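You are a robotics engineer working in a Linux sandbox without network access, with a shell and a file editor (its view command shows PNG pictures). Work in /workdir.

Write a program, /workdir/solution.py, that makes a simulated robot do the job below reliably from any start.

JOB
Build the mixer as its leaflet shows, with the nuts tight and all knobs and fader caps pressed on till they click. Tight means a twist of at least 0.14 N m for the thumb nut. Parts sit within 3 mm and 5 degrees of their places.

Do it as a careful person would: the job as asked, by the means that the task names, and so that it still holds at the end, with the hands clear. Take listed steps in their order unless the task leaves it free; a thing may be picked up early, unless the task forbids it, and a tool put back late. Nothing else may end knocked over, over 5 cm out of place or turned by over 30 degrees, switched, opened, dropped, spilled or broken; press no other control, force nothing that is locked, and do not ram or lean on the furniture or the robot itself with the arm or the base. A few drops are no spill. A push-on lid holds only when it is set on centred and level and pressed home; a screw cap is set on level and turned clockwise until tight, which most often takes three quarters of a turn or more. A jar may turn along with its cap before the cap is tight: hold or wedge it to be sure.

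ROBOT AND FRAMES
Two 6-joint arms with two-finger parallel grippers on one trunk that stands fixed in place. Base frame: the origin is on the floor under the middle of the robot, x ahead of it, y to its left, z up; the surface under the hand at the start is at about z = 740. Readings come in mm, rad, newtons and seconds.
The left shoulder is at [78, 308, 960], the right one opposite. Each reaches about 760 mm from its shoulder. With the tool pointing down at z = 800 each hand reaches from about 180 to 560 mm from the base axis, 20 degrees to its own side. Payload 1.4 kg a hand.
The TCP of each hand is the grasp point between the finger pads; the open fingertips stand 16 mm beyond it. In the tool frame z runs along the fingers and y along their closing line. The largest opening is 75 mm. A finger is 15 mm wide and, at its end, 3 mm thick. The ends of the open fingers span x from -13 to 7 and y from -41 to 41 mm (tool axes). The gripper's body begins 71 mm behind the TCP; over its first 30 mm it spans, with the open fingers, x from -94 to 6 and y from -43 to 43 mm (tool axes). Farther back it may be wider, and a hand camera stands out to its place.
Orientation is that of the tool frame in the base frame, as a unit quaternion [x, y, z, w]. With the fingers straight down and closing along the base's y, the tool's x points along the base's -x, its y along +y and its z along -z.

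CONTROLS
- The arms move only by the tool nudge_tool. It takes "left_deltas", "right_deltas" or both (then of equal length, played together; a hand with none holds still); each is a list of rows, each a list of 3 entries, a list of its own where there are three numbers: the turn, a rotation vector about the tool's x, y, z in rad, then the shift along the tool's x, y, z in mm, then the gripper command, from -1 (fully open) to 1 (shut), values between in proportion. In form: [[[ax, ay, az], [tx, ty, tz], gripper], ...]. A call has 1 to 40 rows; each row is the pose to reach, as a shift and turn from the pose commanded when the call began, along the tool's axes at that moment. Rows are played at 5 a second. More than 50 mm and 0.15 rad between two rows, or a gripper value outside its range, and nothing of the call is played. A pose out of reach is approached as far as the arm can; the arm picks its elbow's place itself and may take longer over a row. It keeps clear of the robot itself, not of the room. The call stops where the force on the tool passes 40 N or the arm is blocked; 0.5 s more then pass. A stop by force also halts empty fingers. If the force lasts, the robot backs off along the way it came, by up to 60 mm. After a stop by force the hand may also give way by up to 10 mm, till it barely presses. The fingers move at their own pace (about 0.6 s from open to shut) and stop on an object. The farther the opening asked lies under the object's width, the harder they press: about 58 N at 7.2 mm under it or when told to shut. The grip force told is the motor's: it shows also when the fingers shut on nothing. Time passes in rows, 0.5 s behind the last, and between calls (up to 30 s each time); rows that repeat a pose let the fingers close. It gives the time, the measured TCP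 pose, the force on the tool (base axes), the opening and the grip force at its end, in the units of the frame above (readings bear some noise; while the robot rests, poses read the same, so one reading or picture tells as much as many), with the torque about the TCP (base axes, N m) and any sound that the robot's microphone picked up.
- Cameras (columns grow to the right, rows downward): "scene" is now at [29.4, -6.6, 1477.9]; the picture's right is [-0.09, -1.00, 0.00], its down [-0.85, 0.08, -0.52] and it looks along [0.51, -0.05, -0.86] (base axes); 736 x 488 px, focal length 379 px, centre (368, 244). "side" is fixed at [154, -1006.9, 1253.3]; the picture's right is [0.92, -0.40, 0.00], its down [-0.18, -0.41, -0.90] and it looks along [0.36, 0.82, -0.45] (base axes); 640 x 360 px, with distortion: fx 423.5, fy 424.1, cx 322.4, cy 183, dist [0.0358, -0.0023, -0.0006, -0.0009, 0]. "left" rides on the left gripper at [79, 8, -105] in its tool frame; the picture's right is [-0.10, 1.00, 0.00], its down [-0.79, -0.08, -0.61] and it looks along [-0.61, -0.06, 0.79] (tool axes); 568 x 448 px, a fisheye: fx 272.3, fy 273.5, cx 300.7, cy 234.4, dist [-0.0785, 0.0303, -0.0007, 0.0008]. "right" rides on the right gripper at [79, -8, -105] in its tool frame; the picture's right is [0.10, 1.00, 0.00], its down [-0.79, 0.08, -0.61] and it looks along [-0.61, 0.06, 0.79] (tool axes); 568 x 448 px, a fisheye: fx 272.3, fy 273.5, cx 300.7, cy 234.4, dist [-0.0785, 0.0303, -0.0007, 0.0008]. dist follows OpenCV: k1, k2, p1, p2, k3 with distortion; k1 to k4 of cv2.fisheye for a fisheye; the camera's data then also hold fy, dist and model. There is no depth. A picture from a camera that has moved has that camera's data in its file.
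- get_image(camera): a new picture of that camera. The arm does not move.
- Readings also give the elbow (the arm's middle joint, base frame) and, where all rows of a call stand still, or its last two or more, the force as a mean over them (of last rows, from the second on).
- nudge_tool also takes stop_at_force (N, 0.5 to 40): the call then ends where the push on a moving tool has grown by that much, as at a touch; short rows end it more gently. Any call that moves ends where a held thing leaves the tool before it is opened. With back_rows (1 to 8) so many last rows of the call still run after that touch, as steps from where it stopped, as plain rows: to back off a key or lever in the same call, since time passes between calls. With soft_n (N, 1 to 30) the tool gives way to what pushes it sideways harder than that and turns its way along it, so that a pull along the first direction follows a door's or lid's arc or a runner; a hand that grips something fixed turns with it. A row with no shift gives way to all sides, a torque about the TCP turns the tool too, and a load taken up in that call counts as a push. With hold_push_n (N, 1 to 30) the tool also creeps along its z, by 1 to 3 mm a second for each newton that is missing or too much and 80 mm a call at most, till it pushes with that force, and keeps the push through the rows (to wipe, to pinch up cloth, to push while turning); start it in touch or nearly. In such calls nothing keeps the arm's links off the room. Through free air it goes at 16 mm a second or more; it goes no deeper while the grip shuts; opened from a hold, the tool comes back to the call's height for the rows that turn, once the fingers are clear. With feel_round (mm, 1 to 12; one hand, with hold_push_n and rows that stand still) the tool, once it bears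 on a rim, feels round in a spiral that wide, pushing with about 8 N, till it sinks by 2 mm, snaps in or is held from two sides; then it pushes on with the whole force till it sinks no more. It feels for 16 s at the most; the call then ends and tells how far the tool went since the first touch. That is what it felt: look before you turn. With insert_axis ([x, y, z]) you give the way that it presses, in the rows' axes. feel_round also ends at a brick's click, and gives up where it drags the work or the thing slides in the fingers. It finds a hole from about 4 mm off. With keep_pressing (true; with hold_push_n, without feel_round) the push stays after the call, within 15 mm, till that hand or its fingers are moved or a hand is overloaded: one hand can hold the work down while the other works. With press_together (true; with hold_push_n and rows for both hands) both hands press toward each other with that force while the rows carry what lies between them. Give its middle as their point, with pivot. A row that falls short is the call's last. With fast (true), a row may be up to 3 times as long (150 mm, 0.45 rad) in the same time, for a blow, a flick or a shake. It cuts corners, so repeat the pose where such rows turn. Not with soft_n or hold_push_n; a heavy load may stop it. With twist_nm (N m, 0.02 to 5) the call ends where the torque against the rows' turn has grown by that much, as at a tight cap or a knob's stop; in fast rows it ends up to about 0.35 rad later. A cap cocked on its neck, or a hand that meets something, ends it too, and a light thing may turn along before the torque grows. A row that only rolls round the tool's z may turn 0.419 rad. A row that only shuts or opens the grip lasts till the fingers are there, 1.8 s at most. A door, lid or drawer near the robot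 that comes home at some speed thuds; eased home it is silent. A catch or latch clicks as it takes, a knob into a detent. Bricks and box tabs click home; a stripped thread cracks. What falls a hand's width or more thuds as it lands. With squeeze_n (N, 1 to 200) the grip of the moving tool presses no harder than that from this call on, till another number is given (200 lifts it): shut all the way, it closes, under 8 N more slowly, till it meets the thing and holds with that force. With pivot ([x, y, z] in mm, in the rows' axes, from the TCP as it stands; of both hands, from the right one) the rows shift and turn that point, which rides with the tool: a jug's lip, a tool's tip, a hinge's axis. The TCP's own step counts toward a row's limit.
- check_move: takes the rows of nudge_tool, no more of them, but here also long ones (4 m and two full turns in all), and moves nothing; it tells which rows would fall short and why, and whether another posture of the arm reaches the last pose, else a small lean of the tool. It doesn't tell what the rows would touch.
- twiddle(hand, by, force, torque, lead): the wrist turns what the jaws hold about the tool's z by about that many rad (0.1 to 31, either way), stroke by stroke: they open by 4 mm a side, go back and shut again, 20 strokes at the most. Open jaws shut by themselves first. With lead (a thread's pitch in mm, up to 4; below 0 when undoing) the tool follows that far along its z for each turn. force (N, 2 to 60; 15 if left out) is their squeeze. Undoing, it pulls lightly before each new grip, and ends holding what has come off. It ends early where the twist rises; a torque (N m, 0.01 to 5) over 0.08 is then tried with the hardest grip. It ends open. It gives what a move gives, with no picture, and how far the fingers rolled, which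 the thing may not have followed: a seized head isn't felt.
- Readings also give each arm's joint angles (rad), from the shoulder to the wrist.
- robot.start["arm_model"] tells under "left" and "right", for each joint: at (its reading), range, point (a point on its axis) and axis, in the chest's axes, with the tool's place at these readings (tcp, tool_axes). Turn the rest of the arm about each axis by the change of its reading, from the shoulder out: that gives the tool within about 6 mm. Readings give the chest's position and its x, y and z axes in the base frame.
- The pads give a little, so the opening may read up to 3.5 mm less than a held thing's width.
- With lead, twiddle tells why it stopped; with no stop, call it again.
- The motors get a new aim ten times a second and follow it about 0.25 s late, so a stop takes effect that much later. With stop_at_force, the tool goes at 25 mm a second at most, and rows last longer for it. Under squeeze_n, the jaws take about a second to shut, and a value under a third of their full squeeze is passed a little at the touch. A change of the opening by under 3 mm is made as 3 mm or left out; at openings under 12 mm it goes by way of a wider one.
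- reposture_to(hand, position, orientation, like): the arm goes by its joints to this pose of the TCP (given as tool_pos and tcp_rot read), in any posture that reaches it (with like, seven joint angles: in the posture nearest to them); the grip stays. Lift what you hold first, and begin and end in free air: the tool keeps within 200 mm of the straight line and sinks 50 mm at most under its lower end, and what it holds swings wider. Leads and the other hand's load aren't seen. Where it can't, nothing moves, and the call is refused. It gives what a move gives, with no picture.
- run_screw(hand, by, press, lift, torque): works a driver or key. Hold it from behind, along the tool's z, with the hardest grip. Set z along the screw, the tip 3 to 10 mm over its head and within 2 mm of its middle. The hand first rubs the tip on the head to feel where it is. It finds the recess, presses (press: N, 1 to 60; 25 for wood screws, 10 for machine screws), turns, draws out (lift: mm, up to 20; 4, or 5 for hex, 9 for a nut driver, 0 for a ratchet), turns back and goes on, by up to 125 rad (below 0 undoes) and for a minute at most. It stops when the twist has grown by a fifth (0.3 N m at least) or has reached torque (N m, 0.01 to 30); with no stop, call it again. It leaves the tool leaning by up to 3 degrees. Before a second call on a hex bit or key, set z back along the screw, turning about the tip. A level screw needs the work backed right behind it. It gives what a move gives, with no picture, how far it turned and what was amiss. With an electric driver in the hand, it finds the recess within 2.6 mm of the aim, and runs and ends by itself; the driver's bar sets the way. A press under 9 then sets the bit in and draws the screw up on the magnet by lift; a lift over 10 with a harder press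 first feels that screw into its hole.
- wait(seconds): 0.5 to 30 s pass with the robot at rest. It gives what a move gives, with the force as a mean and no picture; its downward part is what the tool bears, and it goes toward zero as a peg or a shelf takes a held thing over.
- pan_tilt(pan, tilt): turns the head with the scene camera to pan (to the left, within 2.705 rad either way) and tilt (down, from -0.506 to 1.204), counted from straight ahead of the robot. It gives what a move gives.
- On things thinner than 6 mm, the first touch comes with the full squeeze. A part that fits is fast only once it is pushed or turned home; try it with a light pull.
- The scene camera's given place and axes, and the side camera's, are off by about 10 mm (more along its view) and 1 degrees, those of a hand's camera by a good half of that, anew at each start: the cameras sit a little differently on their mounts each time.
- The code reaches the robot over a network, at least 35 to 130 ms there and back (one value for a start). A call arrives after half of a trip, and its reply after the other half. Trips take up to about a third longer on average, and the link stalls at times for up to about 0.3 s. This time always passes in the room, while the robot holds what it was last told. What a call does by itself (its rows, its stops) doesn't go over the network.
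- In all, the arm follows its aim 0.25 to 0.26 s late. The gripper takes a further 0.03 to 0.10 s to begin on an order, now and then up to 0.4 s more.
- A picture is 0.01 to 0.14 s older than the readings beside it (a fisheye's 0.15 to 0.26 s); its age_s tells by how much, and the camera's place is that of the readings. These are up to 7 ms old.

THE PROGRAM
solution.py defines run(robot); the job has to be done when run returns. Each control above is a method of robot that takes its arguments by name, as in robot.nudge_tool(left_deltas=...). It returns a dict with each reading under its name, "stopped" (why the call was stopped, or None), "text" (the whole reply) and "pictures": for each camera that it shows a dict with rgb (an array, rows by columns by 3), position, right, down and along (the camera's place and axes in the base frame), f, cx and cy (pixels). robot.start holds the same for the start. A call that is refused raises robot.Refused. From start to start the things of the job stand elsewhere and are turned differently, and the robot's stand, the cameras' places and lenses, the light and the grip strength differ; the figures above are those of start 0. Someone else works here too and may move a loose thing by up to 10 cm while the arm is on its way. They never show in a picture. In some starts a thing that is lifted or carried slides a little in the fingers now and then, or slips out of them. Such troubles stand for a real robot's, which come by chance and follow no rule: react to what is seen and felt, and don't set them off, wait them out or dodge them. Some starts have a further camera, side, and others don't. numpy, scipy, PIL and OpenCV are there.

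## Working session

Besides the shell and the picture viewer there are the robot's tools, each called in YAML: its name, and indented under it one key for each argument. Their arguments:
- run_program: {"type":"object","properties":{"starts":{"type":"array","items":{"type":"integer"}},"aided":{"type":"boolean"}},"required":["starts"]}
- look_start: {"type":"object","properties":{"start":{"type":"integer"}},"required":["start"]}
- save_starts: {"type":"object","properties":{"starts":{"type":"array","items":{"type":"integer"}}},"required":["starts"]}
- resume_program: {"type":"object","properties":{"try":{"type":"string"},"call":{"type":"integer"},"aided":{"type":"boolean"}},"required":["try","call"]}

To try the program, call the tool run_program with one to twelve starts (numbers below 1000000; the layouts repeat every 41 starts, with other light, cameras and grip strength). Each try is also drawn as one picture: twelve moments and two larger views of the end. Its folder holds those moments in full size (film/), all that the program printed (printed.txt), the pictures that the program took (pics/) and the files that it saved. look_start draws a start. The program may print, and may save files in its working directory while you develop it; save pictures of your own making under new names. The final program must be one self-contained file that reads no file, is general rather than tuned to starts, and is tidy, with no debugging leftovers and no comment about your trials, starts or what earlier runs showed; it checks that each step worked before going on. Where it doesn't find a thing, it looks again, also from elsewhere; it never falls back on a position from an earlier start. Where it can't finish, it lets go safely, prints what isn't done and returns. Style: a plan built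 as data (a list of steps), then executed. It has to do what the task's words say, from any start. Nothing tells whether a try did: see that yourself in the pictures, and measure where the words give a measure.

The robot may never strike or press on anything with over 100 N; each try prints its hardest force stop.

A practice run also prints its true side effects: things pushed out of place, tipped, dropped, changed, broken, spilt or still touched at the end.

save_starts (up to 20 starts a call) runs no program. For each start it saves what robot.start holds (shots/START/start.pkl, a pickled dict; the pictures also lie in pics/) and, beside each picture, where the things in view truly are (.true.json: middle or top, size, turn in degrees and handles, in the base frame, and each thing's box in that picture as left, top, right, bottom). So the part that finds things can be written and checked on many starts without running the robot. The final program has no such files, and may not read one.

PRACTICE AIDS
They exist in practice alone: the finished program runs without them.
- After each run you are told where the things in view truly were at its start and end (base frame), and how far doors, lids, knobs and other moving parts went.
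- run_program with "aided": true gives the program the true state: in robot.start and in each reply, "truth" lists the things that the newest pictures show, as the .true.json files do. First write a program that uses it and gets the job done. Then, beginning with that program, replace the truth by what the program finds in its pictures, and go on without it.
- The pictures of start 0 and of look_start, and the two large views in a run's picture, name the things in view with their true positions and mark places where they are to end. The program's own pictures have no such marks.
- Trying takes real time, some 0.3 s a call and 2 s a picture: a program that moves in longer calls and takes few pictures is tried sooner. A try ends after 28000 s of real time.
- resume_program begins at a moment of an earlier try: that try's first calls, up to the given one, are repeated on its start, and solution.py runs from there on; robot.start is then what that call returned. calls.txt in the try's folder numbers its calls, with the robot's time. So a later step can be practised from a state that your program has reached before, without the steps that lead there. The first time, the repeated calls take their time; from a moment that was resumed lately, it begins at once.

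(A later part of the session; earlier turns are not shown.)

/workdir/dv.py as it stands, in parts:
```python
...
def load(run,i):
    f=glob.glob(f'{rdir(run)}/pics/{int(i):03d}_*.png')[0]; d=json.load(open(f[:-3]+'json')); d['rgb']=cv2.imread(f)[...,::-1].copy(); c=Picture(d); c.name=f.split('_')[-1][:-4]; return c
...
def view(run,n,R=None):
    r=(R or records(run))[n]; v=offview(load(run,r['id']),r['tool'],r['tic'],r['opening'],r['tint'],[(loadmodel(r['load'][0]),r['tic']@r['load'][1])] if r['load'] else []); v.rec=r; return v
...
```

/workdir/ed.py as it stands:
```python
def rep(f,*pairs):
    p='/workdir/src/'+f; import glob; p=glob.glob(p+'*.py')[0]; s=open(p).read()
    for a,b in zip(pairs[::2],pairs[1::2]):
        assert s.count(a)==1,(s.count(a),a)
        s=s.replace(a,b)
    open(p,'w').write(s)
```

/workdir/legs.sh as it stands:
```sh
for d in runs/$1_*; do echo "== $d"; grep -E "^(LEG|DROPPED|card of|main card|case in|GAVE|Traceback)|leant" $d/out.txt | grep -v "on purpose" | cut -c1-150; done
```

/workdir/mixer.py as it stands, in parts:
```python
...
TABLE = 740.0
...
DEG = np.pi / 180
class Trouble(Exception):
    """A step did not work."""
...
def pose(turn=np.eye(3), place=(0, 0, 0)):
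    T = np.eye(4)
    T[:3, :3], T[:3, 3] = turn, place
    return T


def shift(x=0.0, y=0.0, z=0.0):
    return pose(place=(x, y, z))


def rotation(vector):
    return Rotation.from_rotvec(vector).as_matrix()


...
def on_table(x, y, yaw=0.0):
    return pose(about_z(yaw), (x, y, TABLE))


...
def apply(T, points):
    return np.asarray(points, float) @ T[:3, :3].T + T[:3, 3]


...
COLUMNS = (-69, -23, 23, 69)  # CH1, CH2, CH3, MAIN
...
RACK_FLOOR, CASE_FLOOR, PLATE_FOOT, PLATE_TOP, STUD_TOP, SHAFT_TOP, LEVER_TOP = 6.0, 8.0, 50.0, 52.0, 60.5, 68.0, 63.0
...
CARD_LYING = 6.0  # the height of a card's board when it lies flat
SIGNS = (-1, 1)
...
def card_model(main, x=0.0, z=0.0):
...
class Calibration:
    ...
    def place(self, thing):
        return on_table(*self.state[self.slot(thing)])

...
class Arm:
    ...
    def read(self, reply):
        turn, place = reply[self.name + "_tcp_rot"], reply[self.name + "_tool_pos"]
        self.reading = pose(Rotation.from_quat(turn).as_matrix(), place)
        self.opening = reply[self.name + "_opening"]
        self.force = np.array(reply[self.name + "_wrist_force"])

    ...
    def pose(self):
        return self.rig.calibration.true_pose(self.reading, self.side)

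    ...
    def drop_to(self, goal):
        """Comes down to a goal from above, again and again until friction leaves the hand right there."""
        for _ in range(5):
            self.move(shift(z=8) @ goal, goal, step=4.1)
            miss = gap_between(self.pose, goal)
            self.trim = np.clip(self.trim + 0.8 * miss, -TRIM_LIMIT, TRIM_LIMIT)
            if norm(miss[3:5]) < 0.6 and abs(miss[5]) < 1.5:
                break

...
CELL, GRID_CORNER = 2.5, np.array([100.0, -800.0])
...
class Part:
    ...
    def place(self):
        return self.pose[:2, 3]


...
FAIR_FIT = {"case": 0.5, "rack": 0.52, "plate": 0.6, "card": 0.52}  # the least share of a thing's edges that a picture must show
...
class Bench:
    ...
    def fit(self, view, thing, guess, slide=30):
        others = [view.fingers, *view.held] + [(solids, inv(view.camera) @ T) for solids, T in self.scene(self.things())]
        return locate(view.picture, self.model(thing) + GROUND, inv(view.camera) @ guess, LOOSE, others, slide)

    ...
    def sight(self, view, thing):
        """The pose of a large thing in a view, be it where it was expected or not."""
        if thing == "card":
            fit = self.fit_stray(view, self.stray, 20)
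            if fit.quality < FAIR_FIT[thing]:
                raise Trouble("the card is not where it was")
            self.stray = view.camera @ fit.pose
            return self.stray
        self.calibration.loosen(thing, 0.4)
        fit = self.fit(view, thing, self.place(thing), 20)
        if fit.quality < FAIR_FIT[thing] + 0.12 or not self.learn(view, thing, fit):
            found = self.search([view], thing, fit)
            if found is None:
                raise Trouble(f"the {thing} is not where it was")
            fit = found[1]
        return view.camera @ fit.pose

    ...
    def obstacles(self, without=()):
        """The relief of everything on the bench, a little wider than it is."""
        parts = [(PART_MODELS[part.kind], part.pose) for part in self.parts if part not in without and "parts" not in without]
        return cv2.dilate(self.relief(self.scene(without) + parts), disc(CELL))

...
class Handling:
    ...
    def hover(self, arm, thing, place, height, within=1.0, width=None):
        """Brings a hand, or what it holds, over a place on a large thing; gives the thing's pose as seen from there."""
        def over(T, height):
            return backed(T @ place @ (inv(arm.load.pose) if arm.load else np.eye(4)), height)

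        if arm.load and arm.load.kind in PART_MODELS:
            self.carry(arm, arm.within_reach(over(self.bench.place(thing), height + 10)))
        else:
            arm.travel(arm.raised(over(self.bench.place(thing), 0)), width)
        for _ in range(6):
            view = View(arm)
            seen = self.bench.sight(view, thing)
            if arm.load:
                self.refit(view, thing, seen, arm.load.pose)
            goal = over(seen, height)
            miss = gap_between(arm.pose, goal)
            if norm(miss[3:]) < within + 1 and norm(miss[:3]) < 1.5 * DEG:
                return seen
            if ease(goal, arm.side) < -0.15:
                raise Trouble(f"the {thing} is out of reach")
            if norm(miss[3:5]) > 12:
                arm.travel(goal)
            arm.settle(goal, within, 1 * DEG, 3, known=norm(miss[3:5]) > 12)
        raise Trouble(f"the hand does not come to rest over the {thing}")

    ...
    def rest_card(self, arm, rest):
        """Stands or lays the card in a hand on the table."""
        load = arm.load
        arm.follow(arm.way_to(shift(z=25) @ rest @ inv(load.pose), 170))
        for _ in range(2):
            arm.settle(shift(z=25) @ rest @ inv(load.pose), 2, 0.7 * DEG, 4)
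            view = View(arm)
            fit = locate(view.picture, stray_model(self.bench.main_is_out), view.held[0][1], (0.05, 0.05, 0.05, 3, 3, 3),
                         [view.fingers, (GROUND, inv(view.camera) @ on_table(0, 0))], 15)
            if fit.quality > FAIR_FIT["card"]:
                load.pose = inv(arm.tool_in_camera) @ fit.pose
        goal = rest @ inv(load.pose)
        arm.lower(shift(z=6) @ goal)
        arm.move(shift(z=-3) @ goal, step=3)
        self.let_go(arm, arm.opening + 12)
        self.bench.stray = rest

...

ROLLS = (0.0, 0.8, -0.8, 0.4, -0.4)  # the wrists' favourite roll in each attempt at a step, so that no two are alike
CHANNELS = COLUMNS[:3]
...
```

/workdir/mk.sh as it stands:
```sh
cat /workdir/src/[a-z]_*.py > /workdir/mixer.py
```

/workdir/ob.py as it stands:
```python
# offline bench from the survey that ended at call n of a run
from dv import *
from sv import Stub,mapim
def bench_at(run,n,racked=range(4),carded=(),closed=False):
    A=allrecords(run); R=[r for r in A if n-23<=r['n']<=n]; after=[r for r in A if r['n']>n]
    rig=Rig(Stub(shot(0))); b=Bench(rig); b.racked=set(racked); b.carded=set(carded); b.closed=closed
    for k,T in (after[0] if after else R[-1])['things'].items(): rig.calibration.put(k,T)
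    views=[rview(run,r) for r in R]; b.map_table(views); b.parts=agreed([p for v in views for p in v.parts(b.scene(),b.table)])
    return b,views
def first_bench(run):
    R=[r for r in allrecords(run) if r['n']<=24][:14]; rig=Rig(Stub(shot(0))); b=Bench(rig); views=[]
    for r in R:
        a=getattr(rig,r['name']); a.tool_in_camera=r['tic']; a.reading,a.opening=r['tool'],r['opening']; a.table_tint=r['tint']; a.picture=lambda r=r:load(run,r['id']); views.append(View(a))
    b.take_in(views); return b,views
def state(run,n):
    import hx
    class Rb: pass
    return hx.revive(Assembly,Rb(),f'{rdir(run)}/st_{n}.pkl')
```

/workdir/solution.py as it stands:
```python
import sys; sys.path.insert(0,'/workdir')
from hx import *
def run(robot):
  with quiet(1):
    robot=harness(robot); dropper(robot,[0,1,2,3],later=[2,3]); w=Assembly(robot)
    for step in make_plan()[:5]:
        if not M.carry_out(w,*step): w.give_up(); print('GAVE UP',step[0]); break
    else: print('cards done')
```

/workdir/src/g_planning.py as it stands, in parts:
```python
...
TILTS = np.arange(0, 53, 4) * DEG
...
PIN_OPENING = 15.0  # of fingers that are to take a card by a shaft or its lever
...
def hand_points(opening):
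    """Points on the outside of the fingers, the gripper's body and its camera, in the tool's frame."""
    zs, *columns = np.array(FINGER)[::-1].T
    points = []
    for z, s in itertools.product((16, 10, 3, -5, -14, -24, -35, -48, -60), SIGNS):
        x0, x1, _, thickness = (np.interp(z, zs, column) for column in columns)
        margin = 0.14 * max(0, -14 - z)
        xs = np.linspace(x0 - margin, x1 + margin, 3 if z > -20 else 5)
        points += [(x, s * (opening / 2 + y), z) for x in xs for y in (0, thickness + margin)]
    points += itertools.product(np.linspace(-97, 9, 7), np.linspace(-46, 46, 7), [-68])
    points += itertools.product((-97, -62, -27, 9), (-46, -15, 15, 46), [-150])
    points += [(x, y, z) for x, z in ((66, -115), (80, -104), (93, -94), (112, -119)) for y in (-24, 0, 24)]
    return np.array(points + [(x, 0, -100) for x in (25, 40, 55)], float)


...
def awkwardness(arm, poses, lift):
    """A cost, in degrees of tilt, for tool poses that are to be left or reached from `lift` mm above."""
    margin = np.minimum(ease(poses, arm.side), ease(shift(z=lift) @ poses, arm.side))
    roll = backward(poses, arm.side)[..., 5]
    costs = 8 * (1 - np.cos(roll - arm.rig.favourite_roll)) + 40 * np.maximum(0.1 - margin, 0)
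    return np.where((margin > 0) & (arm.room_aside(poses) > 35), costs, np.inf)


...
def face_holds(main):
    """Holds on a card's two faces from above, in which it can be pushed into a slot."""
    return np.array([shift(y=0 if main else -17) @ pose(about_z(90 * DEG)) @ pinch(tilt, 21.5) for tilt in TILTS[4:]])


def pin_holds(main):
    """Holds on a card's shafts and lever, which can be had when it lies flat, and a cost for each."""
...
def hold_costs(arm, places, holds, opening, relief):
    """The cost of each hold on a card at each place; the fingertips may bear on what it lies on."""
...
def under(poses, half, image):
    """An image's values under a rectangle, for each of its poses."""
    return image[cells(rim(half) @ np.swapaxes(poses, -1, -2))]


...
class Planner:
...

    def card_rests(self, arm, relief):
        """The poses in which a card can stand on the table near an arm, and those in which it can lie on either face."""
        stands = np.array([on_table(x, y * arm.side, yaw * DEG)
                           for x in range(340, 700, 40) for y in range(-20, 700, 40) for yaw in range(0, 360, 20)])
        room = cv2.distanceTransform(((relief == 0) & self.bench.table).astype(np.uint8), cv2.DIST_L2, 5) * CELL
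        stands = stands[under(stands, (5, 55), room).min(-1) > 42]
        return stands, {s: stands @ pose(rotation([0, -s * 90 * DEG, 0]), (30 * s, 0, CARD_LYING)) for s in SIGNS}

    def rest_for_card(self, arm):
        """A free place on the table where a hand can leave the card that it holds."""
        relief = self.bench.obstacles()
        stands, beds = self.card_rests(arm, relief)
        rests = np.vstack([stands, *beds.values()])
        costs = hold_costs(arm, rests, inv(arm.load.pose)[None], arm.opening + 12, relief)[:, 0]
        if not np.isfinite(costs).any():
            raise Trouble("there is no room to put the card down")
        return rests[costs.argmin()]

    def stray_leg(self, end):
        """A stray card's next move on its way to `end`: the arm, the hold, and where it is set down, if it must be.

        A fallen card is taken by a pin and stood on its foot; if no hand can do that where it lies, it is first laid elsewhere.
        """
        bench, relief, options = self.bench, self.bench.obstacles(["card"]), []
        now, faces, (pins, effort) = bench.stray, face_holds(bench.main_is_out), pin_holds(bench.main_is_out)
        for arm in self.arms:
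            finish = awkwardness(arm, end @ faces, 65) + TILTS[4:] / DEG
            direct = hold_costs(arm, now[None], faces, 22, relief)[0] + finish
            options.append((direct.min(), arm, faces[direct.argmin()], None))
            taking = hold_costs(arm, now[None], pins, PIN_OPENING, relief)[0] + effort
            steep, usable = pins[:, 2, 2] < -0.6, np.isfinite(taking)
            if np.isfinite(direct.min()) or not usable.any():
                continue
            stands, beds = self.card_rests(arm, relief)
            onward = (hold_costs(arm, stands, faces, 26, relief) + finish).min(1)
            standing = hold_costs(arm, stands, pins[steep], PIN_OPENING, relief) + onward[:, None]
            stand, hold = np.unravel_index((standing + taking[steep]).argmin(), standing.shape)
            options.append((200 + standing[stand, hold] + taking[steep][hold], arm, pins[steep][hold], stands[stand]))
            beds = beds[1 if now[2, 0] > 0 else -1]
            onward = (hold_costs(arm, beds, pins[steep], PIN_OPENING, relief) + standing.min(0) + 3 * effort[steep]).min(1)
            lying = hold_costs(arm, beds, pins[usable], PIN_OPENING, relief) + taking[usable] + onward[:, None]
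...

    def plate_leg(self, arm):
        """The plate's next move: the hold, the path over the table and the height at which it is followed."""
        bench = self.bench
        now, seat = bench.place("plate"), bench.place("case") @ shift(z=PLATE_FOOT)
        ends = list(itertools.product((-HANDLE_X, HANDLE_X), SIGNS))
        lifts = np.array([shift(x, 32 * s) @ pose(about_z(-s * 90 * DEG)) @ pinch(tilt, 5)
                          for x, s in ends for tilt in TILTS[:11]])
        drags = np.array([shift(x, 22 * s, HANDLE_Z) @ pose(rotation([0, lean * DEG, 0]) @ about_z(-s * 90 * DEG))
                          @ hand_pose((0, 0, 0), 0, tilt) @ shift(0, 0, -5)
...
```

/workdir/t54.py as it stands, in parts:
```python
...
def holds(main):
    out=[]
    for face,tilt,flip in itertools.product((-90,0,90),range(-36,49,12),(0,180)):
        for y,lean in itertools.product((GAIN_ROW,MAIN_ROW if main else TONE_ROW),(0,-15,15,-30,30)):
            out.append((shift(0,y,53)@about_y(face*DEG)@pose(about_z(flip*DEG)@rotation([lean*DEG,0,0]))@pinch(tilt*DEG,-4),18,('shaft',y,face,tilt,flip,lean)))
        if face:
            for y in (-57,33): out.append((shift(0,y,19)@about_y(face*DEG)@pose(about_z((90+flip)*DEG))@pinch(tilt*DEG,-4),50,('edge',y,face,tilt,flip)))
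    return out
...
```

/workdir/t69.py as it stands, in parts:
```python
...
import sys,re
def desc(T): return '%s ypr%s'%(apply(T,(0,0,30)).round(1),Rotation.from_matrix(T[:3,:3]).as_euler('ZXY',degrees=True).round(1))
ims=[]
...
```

```bash
cd /workdir && cat > e1.py <<'E'
from ed import rep
s=open('src/g_planning.py').read()
a=s.index('    def card_rests('); b=s.index('    def plate_leg(')
s=s[:a]+'''    def card_rests(self, arm, relief):
        """The poses in which a card can stand on the table near an arm, or lie there on either face."""
        stands = np.array([on_table(x, y * arm.side, yaw * DEG)
                           for x in range(340, 700, 40) for y in range(-20, 700, 40) for yaw in range(0, 360, 20)])
        room = cv2.distanceTransform(((relief == 0) & self.bench.table).astype(np.uint8), cv2.DIST_L2, 5) * CELL
        stands = stands[under(stands, (5, 55), room).min(-1) > 42]
        return np.vstack([stands] + [stands @ pose(rotation([0, -s * 90 * DEG, 0]), (30 * s, 0, CARD_LYING)) for s in SIGNS])

    def rest_for_card(self, arm):
        """A free place on the table where a hand can leave the card that it holds."""
        relief = self.bench.obstacles()
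        rests = self.card_rests(arm, relief)
        costs = hold_costs(arm, rests, inv(arm.load.pose)[None], arm.opening + 12, relief)[:, 0]
        if not np.isfinite(costs).any():
            raise Trouble("there is no room to put the card down")
        return rests[costs.argmin()]

    def stray_leg(self, end):
        """A stray card's next move on its way to `end`: the arm, the hold, and where it is set down, if it must be.

        A fallen card is taken by a pin and stood on its foot; if no hand can do that where it lies, it is laid elsewhere.
        """
        bench, relief, options = self.bench, self.bench.obstacles(["card"]), []
        now, faces, (pins, effort) = bench.stray[None], face_holds(bench.main_is_out), pin_holds(bench.main_is_out)
        for arm in self.arms:
            finish = awkwardness(arm, end @ faces, 65) + TILTS[4:] / DEG
            direct = hold_costs(arm, now, faces, 22, relief)[0] + finish
            options.append((direct.min(), arm, faces[direct.argmin()], None))
            taking, rests = hold_costs(arm, now, pins, PIN_OPENING, relief)[0] + effort, self.card_rests(arm, relief)
            if np.isfinite(direct.min()) or not np.isfinite(taking).any() or len(rests) == 0:
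                continue
            holding = hold_costs(arm, rests, pins, PIN_OPENING, relief) + 2 * effort * (rests[:, 2, 2:3] > 0.5)
            by_rest = (hold_costs(arm, rests, faces, 26, relief) + finish).min(1)
            for _ in range(2):
                by_rest = np.minimum(by_rest, (holding + effort + (holding + by_rest[:, None]).min(0)).min(1) + 150)
            costs = taking + holding + by_rest[:, None]
            rest, hold = np.unravel_index(costs.argmin(), costs.shape)
            options.append((costs[rest, hold] + 150, arm, pins[hold], rests[rest]))
        cost, *leg = min(options, key=lambda option: option[0])
        if not np.isfinite(cost):
            raise Trouble("no hand can take the card where it lies")
        return leg

'''+s[b:]
open('src/g_planning.py','w').write(s)
rep('g','''    points += itertools.product((-97, -62, -27, 9), (-46, -15, 15, 46), [-150])
''','''    points += itertools.product([-100], np.linspace(-46, 46, 7), (-66, -84, -102))
    points += itertools.product((-97, -62, -27, 9), (-46, -15, 15, 46), [-150])
''')
rep('f','''            if fit.quality < FAIR_FIT[thing]:
                raise Trouble("the card is not where it was")''','''            if fit.quality < 0.7 * FAIR_FIT[thing]:  # from close by, much of it lies in the hand's shadow
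                raise Trouble("the card is not where it was")''')
rep('h','''            if fit.quality > FAIR_FIT["card"]:
''','''            if fit.quality > 0.8 * FAIR_FIT["card"]:
''','''        for _ in range(5):
            arm, hold, rest''','''        for _ in range(6):
            arm, hold, rest''')
rep('j','(0.0, 0.8, -0.8, 0.4, -0.4)','(0.0, 0.8, -0.8, 0.4, -0.4, 1.2, -1.2)')
E
python3 e1.py; sh mk.sh; cat > t68.py <<'E'
from ob import *
import time,re,sys
def desc(T): return '%s ypr%s'%(apply(T,(0,0,30)).round().astype(int).tolist(),Rotation.from_matrix(T[:3,:3]).as_euler('ZXY',degrees=True).round().astype(int).tolist())
for f in sorted(glob.glob('runs/%s_*/st_s*.pkl'%sys.argv[1]))+glob.glob('runs/*/st_found.pkl'):
    run=f.split('/')[1]; w=state(run,f.split('st_')[-1][:-4]); b=w.bench
    if b.stray is None or f.endswith(('s227.pkl','s252.pkl','s277.pkl','s391.pkl','s430.pkl','s324.pkl','s346.pkl','s368.pkl','s223.pkl','s254.pkl')): continue
    end=b.place('case')@shift(COLUMNS[len(b.carded)],0,CASE_FLOOR); out=f'{run} {f.split("st_")[-1][:-4]} '+desc(b.stray); t=time.time()
    try:
        for k in range(5):
            arm,h,rest=w.planner.stray_leg(end)
            if rest is None: break
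            out+=' -> '+desc(rest); b.stray=rest
    except Trouble as e: out+=' '+str(e)
    print(out.replace(', ',','),'%.0fs'%(time.time()-t))
E
python3 t68.py 048; grep -E "rest_card|nut|missed" runs/048_start53/q.txt | grep rest_card | head -20 | tr '\n' ';'
```

```text
048_start49 s202 [531,498,747] ypr[-91,1,-89] -> [340,580,746] ypr[160,0,-90] -> [420,580,770] ypr[-100,0,0] 8s
048_start49 s380 [530,379,786] ypr[-90,1,44] -> [420,580,770] ypr[0,0,0] 4s
048_start49 s468 [536,257,772] ypr[-91,0,2] 0s
048_start49 s526 [533,98,805] ypr[-89,-27,-2] 1s
048_start50 s192 [486,497,751] ypr[-81,-1,-87] -> [420,580,746] ypr[40,0,-90] -> [500,580,770] ypr[-80,0,0] 5s
048_start50 s304 [462,579,748] ypr[20,1,-90] -> [500,580,770] ypr[-80,0,0] 2s
048_start51 s211 [622,433,748] ypr[-74,0,-85] -> [500,540,770] ypr[-60,0,0] 2s
048_start51 s294 [647,313,789] ypr[-77,-1,46] -> [420,540,770] ypr[-20,0,0] 2s
048_start51 s354 [459,499,747] ypr[-60,0,91] -> [460,460,770] ypr[-20,0,0] 2s
048_start53 s196 [497,354,758] ypr[-102,10,-87] -> [500,460,746] ypr[20,0,-90] -> [420,460,770] ypr[-60,0,0] 4s
048_start53 s299 [512,256,789] ypr[-81,-1,47] -> [460,460,770] ypr[0,0,0] 2s
048_start53 s344 [426,460,744] ypr[3,1,-100] no hand can take the card where it lies 0s
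048_start53 s366 [427,459,747] ypr[3,1,-90] -> [420,460,770] ypr[-60,0,0] 2s
048_start53 s510 [822,202,717] ypr[74,15,168] no hand can take the card where it lies 0s
048_start54 s302 [675,329,747] ypr[-123,0,-82] -> [500,380,746] ypr[-80,0,-90] -> [500,380,746] ypr[0,0,-90] -> [500,380,770] ypr[-80,0,0] 3s
048_start55 s160 [606,344,774] ypr[-94,1,2] 0s
048_start55 s222 [609,297,775] ypr[-94,0,1] 0s
048_start55 s330 [534,56,780] ypr[-3,-44,-10] -> [540,500,770] ypr[-20,0,0] 3s
039_start20 found [641,217,746] ypr[-69,0,90] -> [420,540,746] ypr[-60,0,90] -> [500,500,770] ypr[-20,0,0] 6s
040_start12 found [489,381,749] ypr[-77,0,-88] -> [380,500,770] ypr[-60,0,0] 2s
040_start7 found [578,360,775] ypr[-93,0,2] 0s
040_start2 found [593,344,774] ypr[-87,0,0] 0s
040_start3 found [604,472,757] ypr[-117,10,-86] -> [420,540,746] ypr[120,0,-90] -> [500,580,770] ypr[-100,0,0] 5s
037_start8 found [529,431,771] ypr[-91,-2,-90] -> [420,580,770] ypr[-80,0,0] 3s
040_start15 found [581,419,796] ypr[-104,0,1] 0s
040_start13 found [634,273,774] ypr[-126,0,-82] -> [500,380,746] ypr[180,0,-90] -> [500,420,746] ypr[100,0,-90] -> [500,420,770] ypr[-80,0,0] 3s
040_start9 found [493,424,788] ypr[-82,0,45] -> [580,220,770] ypr[-60,0,0] 2s
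040_start21 found [633,417,775] ypr[-76,0,2] 0s
209 rest_card card 0.65 1006;209 rest_card card 0.65 1006;209 rest_card card 0.65 1006;209 rest_card card 0.65 1006;211 rest_card card 0.64 1006;211 rest_card card 0.64 1006;211 rest_card card 0.64 1006;211 rest_card card 0.64 1006;230 rest_card card 0.64 1006;230 rest_card card 0.64 1006;230 rest_card card 0.64 1006;230 rest_card card 0.64 1006;232 rest_card card 0.65 1006;232 rest_card card 0.65 1006;232 rest_card card 0.65 1006;232 rest_card card 0.35 1006;312 rest_card card 0.73 1006;312 rest_card card 0.73 1006;312 rest_card card 0.73 1006;312 rest_card card 0.73 1006;
```

```bash
cd /workdir && cat > e1.py <<'E'
from ed import rep
rep('f','''        if fit.quality < FAIR_FIT["card"]:
            raise Trouble("the missing card is not to be seen")
        return view.camera @ fit.pose
''','''        found = view.camera @ fit.pose
        sunk = TABLE - min(apply(found, solid.corners)[:, 2].min() for solid in card_model(self.main_is_out))
        if fit.quality < FAIR_FIT["card"] or sunk > 15:
            raise Trouble("the missing card is not to be seen")
        return shift(z=max(sunk, 0)) @ found
''')
E
python3 e1.py; sh mk.sh; sed -i 's/,later=\[2,3\]//' solution.py
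```

```text
(no output)
```

run_program:
  starts: [50,51,54,56,57,58]
  aided: true

```text
start 50: the program ran to its end; ended at 508 s after 319 calls; force stops 1, the hardest at 42 N; side effects: mx card2 is still touched; picture: runs/049_start50/film.png
truly, at the start (base frame, mm): mixer case middle [557.0, 115.0, 770.0], turned -84.0 degrees; channel card middle [491.0, 445.0, 776.0], turned -82.0 degrees; channel card middle [509.0, 314.0, 776.0], turned -82.0 degrees; channel card middle [497.0, 401.0, 776.0], turned -82.0 degrees; main card middle [503.0, 357.0, 776.0], turned -82.0 degrees; faceplate middle [679.0, -276.0, 758.0], turned 22.0 degrees; thumb nut middle [345.0, 452.0, 746.0], turned 29.0 degrees; thumb nut middle [413.0, 159.0, 746.0], turned -102.0 degrees; thumb nut middle [421.0, 119.0, 746.0], turned -56.0 degrees; thumb nut middle [470.0, -146.0, 746.0], turned -62.0 degrees; red knob middle [375.0, 353.0, 749.0], turned -33.0 degrees; red knob middle [357.0, 79.0, 749.0], turned -118.0 degrees; red knob middle [351.0, -290.0, 749.0], turned -15.0 degrees; blue knob middle [399.0, 510.0, 749.0], turned 29.0 degrees; blue knob middle [487.0, -250.0, 749.0], turned -30.0 degrees; blue knob middle [338.0, 237.0, 749.0], turned -21.0 degrees
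truly, at the end (base frame, mm): mixer case middle [408.0, 10.0, 770.0], turned -86.0 degrees; channel card middle [503.0, 598.0, 796.0], turned 123.0 degrees; channel card middle [580.0, 555.0, 776.0], turned -22.0 degrees; channel card middle [498.0, 591.0, 776.0], turned -22.0 degrees; main card middle [538.0, 571.0, 776.0], turned -22.0 degrees; faceplate middle [679.0, -276.0, 758.0], turned 22.0 degrees; thumb nut middle [345.0, 452.0, 746.0], turned 29.0 degrees; thumb nut middle [382.0, 280.0, 746.0], turned -25.0 degrees; thumb nut middle [326.0, 503.0, 746.0], turned 65.0 degrees; thumb nut middle [398.0, -244.0, 746.0], turned -60.0 degrees; red knob middle [375.0, 353.0, 749.0], turned -33.0 degrees; red knob middle [323.0, -350.0, 749.0], turned 122.0 degrees; red knob middle [351.0, -290.0, 749.0], turned -15.0 degrees; blue knob middle [364.0, 586.0, 749.0], turned 59.0 degrees; blue knob middle [487.0, -250.0, 749.0], turned -30.0 degrees; blue knob middle [338.0, 237.0, 749.0], turned -21.0 degrees
GAVE UP card of channel 1

start 51: the program ran to its end; ended at 786 s after 471 calls; force stops 0; side effects: none; picture: runs/049_start51/film.png
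truly, at the start (base frame, mm): mixer case middle [622.0, 4.0, 770.0], turned 76.0 degrees; channel card middle [627.0, 383.0, 776.0], turned -75.0 degrees; channel card middle [661.0, 255.0, 776.0], turned -75.0 degrees; channel card middle [639.0, 340.0, 776.0], turned -75.0 degrees; main card middle [650.0, 298.0, 776.0], turned -75.0 degrees; faceplate middle [673.0, -339.0, 758.0], turned -117.0 degrees; thumb nut middle [406.0, 168.0, 746.0], turned -79.0 degrees; thumb nut middle [463.0, 183.0, 746.0], turned -93.0 degrees; thumb nut middle [499.0, -210.0, 746.0], turned 146.0 degrees; thumb nut middle [501.0, -269.0, 746.0], turned -100.0 degrees; red knob middle [375.0, 292.0, 749.0], turned -67.0 degrees; red knob middle [508.0, 349.0, 749.0], turned -15.0 degrees; red knob middle [508.0, -319.0, 749.0], turned 105.0 degrees; blue knob middle [507.0, 429.0, 749.0], turned 22.0 degrees; blue knob middle [492.0, -382.0, 749.0], turned -76.0 degrees; blue knob middle [523.0, 476.0, 749.0], turned -145.0 degrees
truly, at the end (base frame, mm): mixer case middle [427.0, 0.0, 770.0], turned -89.0 degrees; channel card middle [426.0, 70.0, 778.0], turned -89.0 degrees; channel card middle [661.0, 255.0, 776.0], turned -75.0 degrees; channel card middle [432.0, 579.0, 746.0], turned -144.0 degrees; main card middle [650.0, 297.0, 776.0], turned -75.0 degrees; faceplate middle [673.0, -339.0, 758.0], turned -117.0 degrees; thumb nut middle [429.0, 222.0, 746.0], turned -65.0 degrees; thumb nut middle [365.0, 355.0, 746.0], turned -77.0 degrees; thumb nut middle [499.0, -210.0, 746.0], turned 146.0 degrees; thumb nut middle [501.0, -269.0, 746.0], turned -100.0 degrees; red knob middle [375.0, 292.0, 749.0], turned -67.0 degrees; red knob middle [508.0, 349.0,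 749.0], turned -15.0 degrees; red knob middle [508.0, -319.0, 749.0], turned 105.0 degrees; blue knob middle [507.0, 429.0, 749.0], turned 22.0 degrees; blue knob middle [492.0, -382.0, 749.0], turned -76.0 degrees; blue knob middle [523.0, 476.0, 749.0], turned -145.0 degrees
GAVE UP card of channel 2

start 54: the program ran to its end; ended at 1036 s after 645 calls; force stops 0; side effects: none; picture: runs/049_start54/film.png
truly, at the start (base frame, mm): mixer case middle [631.0, -100.0, 770.0], turned -95.0 degrees; channel card middle [648.0, 297.0, 776.0], turned -124.0 degrees; channel card middle [573.0, 188.0, 776.0], turned -124.0 degrees; channel card middle [623.0, 261.0, 776.0], turned -124.0 degrees; main card middle [598.0, 225.0, 776.0], turned -124.0 degrees; faceplate middle [679.0, -403.0, 758.0], turned -13.0 degrees; thumb nut middle [433.0, 85.0, 746.0], turned 173.0 degrees; thumb nut middle [499.0, 53.0, 746.0], turned -138.0 degrees; thumb nut middle [402.0, -206.0, 746.0], turned -174.0 degrees; thumb nut middle [398.0, -135.0, 746.0], turned 178.0 degrees; red knob middle [451.0, 154.0, 749.0], turned 100.0 degrees; red knob middle [451.0, -194.0, 749.0], turned -59.0 degrees; red knob middle [408.0, -30.0, 749.0], turned 132.0 degrees; blue knob middle [426.0, 217.0, 749.0], turned 159.0 degrees; blue knob middle [446.0, 22.0, 749.0], turned -101.0 degrees; blue knob middle [389.0, 276.0, 749.0], turned 137.0 degrees
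truly, at the end (base frame, mm): mixer case middle [450.0, -5.0, 770.0], turned -95.0 degrees; channel card middle [456.0, 64.0, 778.0], turned -95.0 degrees; channel card middle [448.0, -28.0, 778.0], turned -95.0 degrees; channel card middle [451.0, 18.0, 778.0], turned -95.0 degrees; main card middle [444.0, -74.0, 778.0], turned -95.0 degrees; faceplate middle [679.0, -403.0, 758.0], turned -13.0 degrees; thumb nut middle [453.0, 271.0, 746.0], turned -157.0 degrees; thumb nut middle [375.0, 390.0, 746.0], turned -5.0 degrees; thumb nut middle [402.0, -206.0, 746.0], turned -174.0 degrees; thumb nut middle [417.0, -344.0, 746.0], turned 141.0 degrees; red knob middle [374.0, 331.0, 749.0], turned 115.0 degrees; red knob middle [369.0, -314.0, 749.0], turned -74.0 degrees; red knob middle [427.0, -267.0, 749.0], turned 87.0 degrees; blue knob middle [426.0, 217.0, 749.0], turned 159.0 degrees; blue knob middle [376.0, 197.0, 749.0], turned -116.0 degrees; blue knob middle [389.0, 276.0, 749.0], turned 137.0 degrees
cards done

start 56: the program ran to its end; ended at 994 s after 651 calls; force stops 0; side effects: none; picture: runs/049_start56/film.png
truly, at the start (base frame, mm): mixer case middle [565.0, 75.0, 770.0], turned -88.0 degrees; channel card middle [585.0, 417.0, 776.0], turned -103.0 degrees; channel card middle [555.0, 289.0, 776.0], turned -103.0 degrees; channel card middle [575.0, 375.0, 776.0], turned -103.0 degrees; main card middle [565.0, 332.0, 776.0], turned -103.0 degrees; faceplate middle [727.0, -301.0, 758.0], turned 5.0 degrees; thumb nut middle [417.0, 376.0, 746.0], turned 139.0 degrees; thumb nut middle [357.0, -51.0, 746.0], turned -20.0 degrees; thumb nut middle [380.0, 92.0, 746.0], turned 156.0 degrees; thumb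 nut middle [408.0, -328.0, 746.0], turned -159.0 degrees; red knob middle [432.0, 239.0, 749.0], turned -115.0 degrees; red knob middle [358.0, 191.0, 749.0], turned -77.0 degrees; red knob middle [413.0, -188.0, 749.0], turned -150.0 degrees; blue knob middle [380.0, 49.0, 749.0], turned -9.0 degrees; blue knob middle [531.0, -145.0, 749.0], turned -10.0 degrees; blue knob middle [425.0, 275.0, 749.0], turned 3.0 degrees
truly, at the end (base frame, mm): mixer case middle [409.0, 5.0, 770.0], turned -87.0 degrees; channel card middle [405.0, 73.0, 778.0], turned -87.0 degrees; channel card middle [411.0, -18.0, 778.0], turned -87.0 degrees; channel card middle [408.0, 27.0, 778.0], turned -87.0 degrees; main card middle [414.0, -64.0, 778.0], turned -87.0 degrees; faceplate middle [727.0, -301.0, 758.0], turned 5.0 degrees; thumb nut middle [418.0, 376.0, 746.0], turned 137.0 degrees; thumb nut middle [309.0, -350.0, 746.0], turned -66.0 degrees; thumb nut middle [322.0, 294.0, 746.0], turned -173.0 degrees; thumb nut middle [408.0, -328.0, 746.0], turned -159.0 degrees; red knob middle [432.0, 239.0, 749.0], turned -115.0 degrees; red knob middle [322.0, 354.0, 749.0], turned -48.0 degrees; red knob middle [413.0, -188.0, 749.0], turned -150.0 degrees; blue knob middle [307.0, -290.0, 749.0], turned -57.0 degrees; blue knob middle [384.0, -262.0, 749.0], turned 5.0 degrees; blue knob middle [425.0, 275.0, 749.0], turned 3.0 degrees
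cards done

start 57: the program ran to its end; ended at 821 s after 545 calls; force stops 0; side effects: none; picture: runs/049_start57/film.png
truly, at the start (base frame, mm): mixer case middle [589.0, 22.0, 770.0], turned -86.0 degrees; channel card middle [639.0, 361.0, 776.0], turned -95.0 degrees; channel card middle [627.0, 230.0, 776.0], turned -95.0 degrees; channel card middle [635.0, 317.0, 776.0], turned -95.0 degrees; main card middle [631.0, 274.0, 776.0], turned -95.0 degrees; faceplate middle [621.0, -332.0, 758.0], turned -85.0 degrees; thumb nut middle [501.0, 290.0, 746.0], turned 106.0 degrees; thumb nut middle [457.0, 184.0, 746.0], turned 155.0 degrees; thumb nut middle [477.0, -278.0, 746.0], turned 67.0 degrees; thumb nut middle [394.0, -46.0, 746.0], turned -101.0 degrees; red knob middle [701.0, 430.0, 749.0], turned -150.0 degrees; red knob middle [400.0, -115.0, 749.0], turned -134.0 degrees; red knob middle [423.0, 133.0, 749.0], turned 175.0 degrees; blue knob middle [433.0, -61.0, 749.0], turned 65.0 degrees; blue knob middle [434.0, 22.0, 749.0], turned 132.0 degrees; blue knob middle [378.0, 311.0, 749.0], turned 71.0 degrees
truly, at the end (base frame, mm): mixer case middle [435.0, 11.0, 770.0], turned -87.0 degrees; channel card middle [431.0, 80.0, 778.0], turned -87.0 degrees; channel card middle [436.0, -13.0, 778.0], turned -87.0 degrees; channel card middle [434.0, 34.0, 778.0], turned -87.0 degrees; main card middle [438.0, -58.0, 778.0], turned -87.0 degrees; faceplate middle [621.0, -332.0, 758.0], turned -85.0 degrees; thumb nut middle [501.0, 290.0, 746.0], turned 106.0 degrees; thumb nut middle [457.0, 184.0, 746.0], turned 155.0 degrees; thumb nut middle [477.0, -278.0, 746.0], turned 67.0 degrees; thumb nut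 middle [363.0, -301.0, 746.0], turned -146.0 degrees; red knob middle [697.0, 472.0, 749.0], turned -123.0 degrees; red knob middle [363.0, -182.0, 749.0], turned -149.0 degrees; red knob middle [418.0, 208.0, 749.0], turned 159.0 degrees; blue knob middle [363.0, -242.0, 749.0], turned 35.0 degrees; blue knob middle [367.0, 237.0, 749.0], turned 161.0 degrees; blue knob middle [378.0, 311.0, 749.0], turned 71.0 degrees
cards done

start 58: the program ran to its end; ended at 846 s after 513 calls; force stops 0; side effects: none; picture: runs/049_start58/film.png
truly, at the start (base frame, mm): mixer case middle [559.0, 60.0, 770.0], turned -91.0 degrees; channel card middle [546.0, 378.0, 776.0], turned -92.0 degrees; channel card middle [542.0, 246.0, 776.0], turned -92.0 degrees; channel card middle [544.0, 334.0, 776.0], turned -92.0 degrees; main card middle [543.0, 290.0, 776.0], turned -92.0 degrees; faceplate middle [632.0, -354.0, 758.0], turned -172.0 degrees; thumb nut middle [389.0, 369.0, 746.0], turned -126.0 degrees; thumb nut middle [570.0, 433.0, 746.0], turned -171.0 degrees; thumb nut middle [417.0, -314.0, 746.0], turned 88.0 degrees; thumb nut middle [460.0, -378.0, 746.0], turned 3.0 degrees; red knob middle [627.0, 451.0, 749.0], turned -26.0 degrees; red knob middle [423.0, 148.0, 749.0], turned 76.0 degrees; red knob middle [421.0, -84.0, 749.0], turned 105.0 degrees; blue knob middle [425.0, 84.0, 749.0], turned 39.0 degrees; blue knob middle [645.0, -167.0, 749.0], turned -52.0 degrees; blue knob middle [384.0, -98.0, 749.0], turned -172.0 degrees
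truly, at the end (base frame, mm): mixer case middle [438.0, 2.0, 770.0], turned -86.0 degrees; channel card middle [433.0, 71.0, 778.0], turned -86.0 degrees; channel card middle [439.0, -20.0, 778.0], turned -86.0 degrees; channel card middle [436.0, 25.0, 778.0], turned -86.0 degrees; main card middle [443.0, -66.0, 778.0], turned -86.0 degrees; faceplate middle [632.0, -354.0, 758.0], turned -172.0 degrees; thumb nut middle [389.0, 369.0, 746.0], turned -126.0 degrees; thumb nut middle [570.0, 433.0, 746.0], turned -172.0 degrees; thumb nut middle [417.0, -314.0, 746.0], turned 88.0 degrees; thumb nut middle [460.0, -378.0, 746.0], turned 3.0 degrees; red knob middle [627.0, 451.0, 749.0], turned -26.0 degrees; red knob middle [371.0, 216.0, 749.0], turned 91.0 degrees; red knob middle [366.0, -322.0, 749.0], turned 89.0 degrees; blue knob middle [371.0, 275.0, 749.0], turned 68.0 degrees; blue knob middle [645.0, -167.0, 749.0], turned -52.0 degrees; blue knob middle [365.0, -380.0, 749.0], turned 143.0 degrees
cards done
```

```bash
cd /workdir && sh legs.sh 049 | sed 's/ dir \[[^]]*\]//'
```

```text
== runs/049_start50
DROPPED 0 #172 [471. 447. 847.]
LEG #198 [494.3 440.1 774.1] ypr[-74.1  -0.1  84.5] left y52 tilt11 -> [460. 580. 746.] ypr[180.   0.  90.]
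LEG #218 [460. 580. 746.] ypr[180.   0.  90.] left y14 tilt49 -> [540. 220. 770.] ypr[-80.   0.   0.]
card of channel 1: the left hand met something
card of channel 1: the left hand met something
card of channel 1: the left hand met something
card of channel 1: the left hand met something
card of channel 1: the left hand met something
card of channel 1: the left hand met something
GAVE UP card of channel 1
== runs/049_start51
case in front of the robot: the cap part is not where it was
DROPPED 0 #233 [612. 373. 848.]
LEG #259 [634.  379.7 774.4] ypr[-76.4  -0.    0.9] left y-18 tilt24 -> False
DROPPED 1 #291 [623. 328. 843.]
LEG #317 [632.3 364.  775.2] ypr[-75.8   0.3 -81.7] left y-18 tilt82 -> False
card of channel 2: the card is out of reach
LEG #342 [632.1 363.8 775.1] ypr[-76.    0.3 -81.6] left y-18 tilt82 -> False
card of channel 2: the left arm does not reach
LEG #367 [634.2 363.6 773.4] ypr[-76.2   0.4 -81.7] left y-18 tilt82 -> False
card of channel 2: the left arm does not reach
LEG #392 [635.5 364.  773.7] ypr[-76.1   0.8 -81.3] left y-18 tilt82 -> False
card of channel 2: the left arm does not reach
LEG #417 [632.  361.6 775.6] ypr[-76.4   0.  -81.9] left y-18 tilt82 -> False
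card of channel 2: the left arm does not reach
LEG #442 [636.4 360.8 771.9] ypr[-76.1   1.  -81.5] left y-38 tilt24 -> [460. 540. 770.] ypr[-60.   0.   0.]
LEG #468 [460. 540. 770.] ypr[-60.   0.   0.] left y-18 tilt16 -> False
card of channel 2: the card is not where it was
GAVE UP card of channel 2
== runs/049_start54
case in front of the robot: the case stuck on its way
DROPPED 0 #249 [628. 301. 847.]
LEG #275 [645.9 287.5 796.4] ypr[-126.2    0.1    1.2] left y-18 tilt28 -> False
card of channel 1: the card is out of reach
LEG #307 [645.4 287.  797.1] ypr[-125.6   -0.1    1.3] left y-18 tilt28 -> False
card of channel 1: the card is out of reach
LEG #339 [645.8 288.7 796.4] ypr[-126.     0.2    1.1] left y-18 tilt28 -> False
card of channel 1: the card is out of reach
LEG #371 [646.3 286.3 796.4] ypr[-126.3    0.2    0.9] left y-18 tilt32 -> False
DROPPED 1 #407 [595. 262. 850.]
LEG #433 [611.  251.7 795. ] ypr[-126.5    0.5    1.4] left y-18 tilt21 -> False
DROPPED 2 #469 [552. 193. 846.]
LEG #495 [568.  178.8 796.2] ypr[-125.8   -0.3    1.1] left y-18 tilt16 -> False
DROPPED 3 #529 [586. 212. 849.]
LEG #555 [611.5 243.8 768.5] ypr[-124.8   -0.6  -90.6] left y-36 tilt17 -> [460. 380. 746.] ypr[160.   0. -90.]
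LEG #576 [460. 380. 746.] ypr[160.   0. -90.] left y-36 tilt0 -> [540. 420. 746.] ypr[ 80.   0. -90.]
LEG #597 [540. 420. 746.] ypr[ 80.   0. -90.] left y-36 tilt30 -> [500. 420. 770.] ypr[-80.   0.   0.]
LEG #619 [500. 420. 770.] ypr[-80.   0.   0.] left y-1 tilt20 -> False
== runs/049_start56
case in front of the robot: the cap part is not where it was
DROPPED 0 #188 [566. 423. 851.]
LEG #214 [592.  451.9 759. ] ypr[-123.5    9.3  -87.9] left y-38 tilt19 -> [420. 460. 746.] ypr[120.   0. -90.]
LEG #239 [420. 460. 746.] ypr[120.   0. -90.] left y14 tilt30 -> [420. 540. 770.] ypr[-80.   0.   0.]
LEG #260 [420. 540. 770.] ypr[-80.   0.   0.] left y-18 tilt16 -> False
DROPPED 1 #293 [556. 380. 851.]
LEG #319 [571.9 352.7 787. ] ypr[-102.9    0.7   45.9] left y-38 tilt1 -> [460. 500. 770.] ypr[-40.   0.   0.]
LEG #339 [460. 500. 770.] ypr[-40.   0.   0.] left y-18 tilt16 -> False
DROPPED 2 #377 [530. 290. 846.]
LEG #403 [551.  286.8 795.1] ypr[-103.2   -0.1    0.6] left y-18 tilt16 -> False
DROPPED 3 #434 [561. 328. 847.]
LEG #460 [569.9 292.7 771.4] ypr[-104.3    1.5   90.3] left y-36 tilt30 -> [380. 460. 770.] ypr[-40.   0.   0.]
LEG #480 [380. 460. 770.] ypr[-40.   0.   0.] left y-1 tilt16 -> False
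main card: the card is not where it was
LEG #511 [401.  440.7 748.5] ypr[-38.7  -0.3  79.1] left y-36 tilt27 -> [420. 500. 770.] ypr[20.  0.  0.]
main card: the hand does not come to rest over the card
LEG #552 [400.7 439.  749.2] ypr[-39.   -1.1  83.6] left y-36 tilt32 -> [420. 500. 770.] ypr[-20.   0.   0.]
main card: the hand does not come to rest over the card
LEG #596 [401.5 438.9 749.3] ypr[-39.1  -1.3  84.6] left y-36 tilt25 -> [460. 540. 770.] ypr[-0.  0.  0.]
LEG #616 [460. 540. 770.] ypr[-0.  0.  0.] left y-1 tilt16 -> False
== runs/049_start57
case in front of the robot: the red part is not where it was
DROPPED 0 #196 [622. 351. 845.]
LEG #222 [651.7 408.4 749.3] ypr[-92.6  -0.2 -88.7] left y-38 tilt20 -> [420. 420. 746.] ypr[-20.   0. -90.]
LEG #248 [420. 420. 746.] ypr[-20.   0. -90.] left y14 tilt30 -> [460. 460. 770.] ypr[-80.   0.   0.]
LEG #270 [460. 460. 770.] ypr[-80.   0.   0.] left y-18 tilt16 -> False
DROPPED 1 #311 [616. 310. 847.]
LEG #337 [636.7 307.9 775.1] ypr[-96.3   0.4   1. ] left y-18 tilt24 -> False
DROPPED 2 #372 [606. 222. 844.]
LEG #398 [622.9 163.5 745.9] ypr[-96.1   0.5  90.6] left y-38 tilt18 -> [460. 380. 746.] ypr[-80.   0.  90.]
LEG #426 [460. 380. 746.] ypr[-80.   0.  90.] left y14 tilt30 -> [420. 420. 770.] ypr[-20.   0.   0.]
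LEG #448 [420. 420. 770.] ypr[-20.   0.   0.] left y-18 tilt16 -> False
DROPPED 3 #486 [625. 266. 842.]
LEG #512 [620.1 262.  787.7] ypr[-96.5   7.9   0.1] left y-1 tilt28 -> False
== runs/049_start58
case in front of the robot: the yellow part is not where it was
DROPPED 0 #191 [504. 384. 845.]
LEG #217 [530.9 385.6 786.4] ypr[-91.8  -8.8   0.4] left y-18 tilt7 -> False
DROPPED 1 #251 [506. 336. 848.]
LEG #277 [523.1 316.1 788.7] ypr[-89.8  -0.5  44.9] left y14 tilt1 -> [380. 500. 770.] ypr[-0.  0.  0.]
LEG #299 [380. 500. 770.] ypr[-0.  0.  0.] left y-18 tilt16 -> False
DROPPED 2 #333 [504. 252. 848.]
LEG #359 [525.1 252.4 774.9] ypr[-91.6   0.1   0.9] left y-18 tilt16 -> False
DROPPED 3 #388 [521. 291. 844.]
LEG #414 [524.8 325.4 766.7] ypr[-91.4   0.3 -88.5] left y-36 tilt29 -> [540. 540. 770.] ypr[-80.   0.   0.]
main card: the left hand met something
LEG #468 [422.1 583.  748.1] ypr[ 79.2  -0.4 -79.9] left y-36 tilt32 -> [420. 500. 770.] ypr[-60.   0.   0.]
LEG #493 [420. 500. 770.] ypr[-60.   0.   0.] left y-1 tilt16 -> False
```

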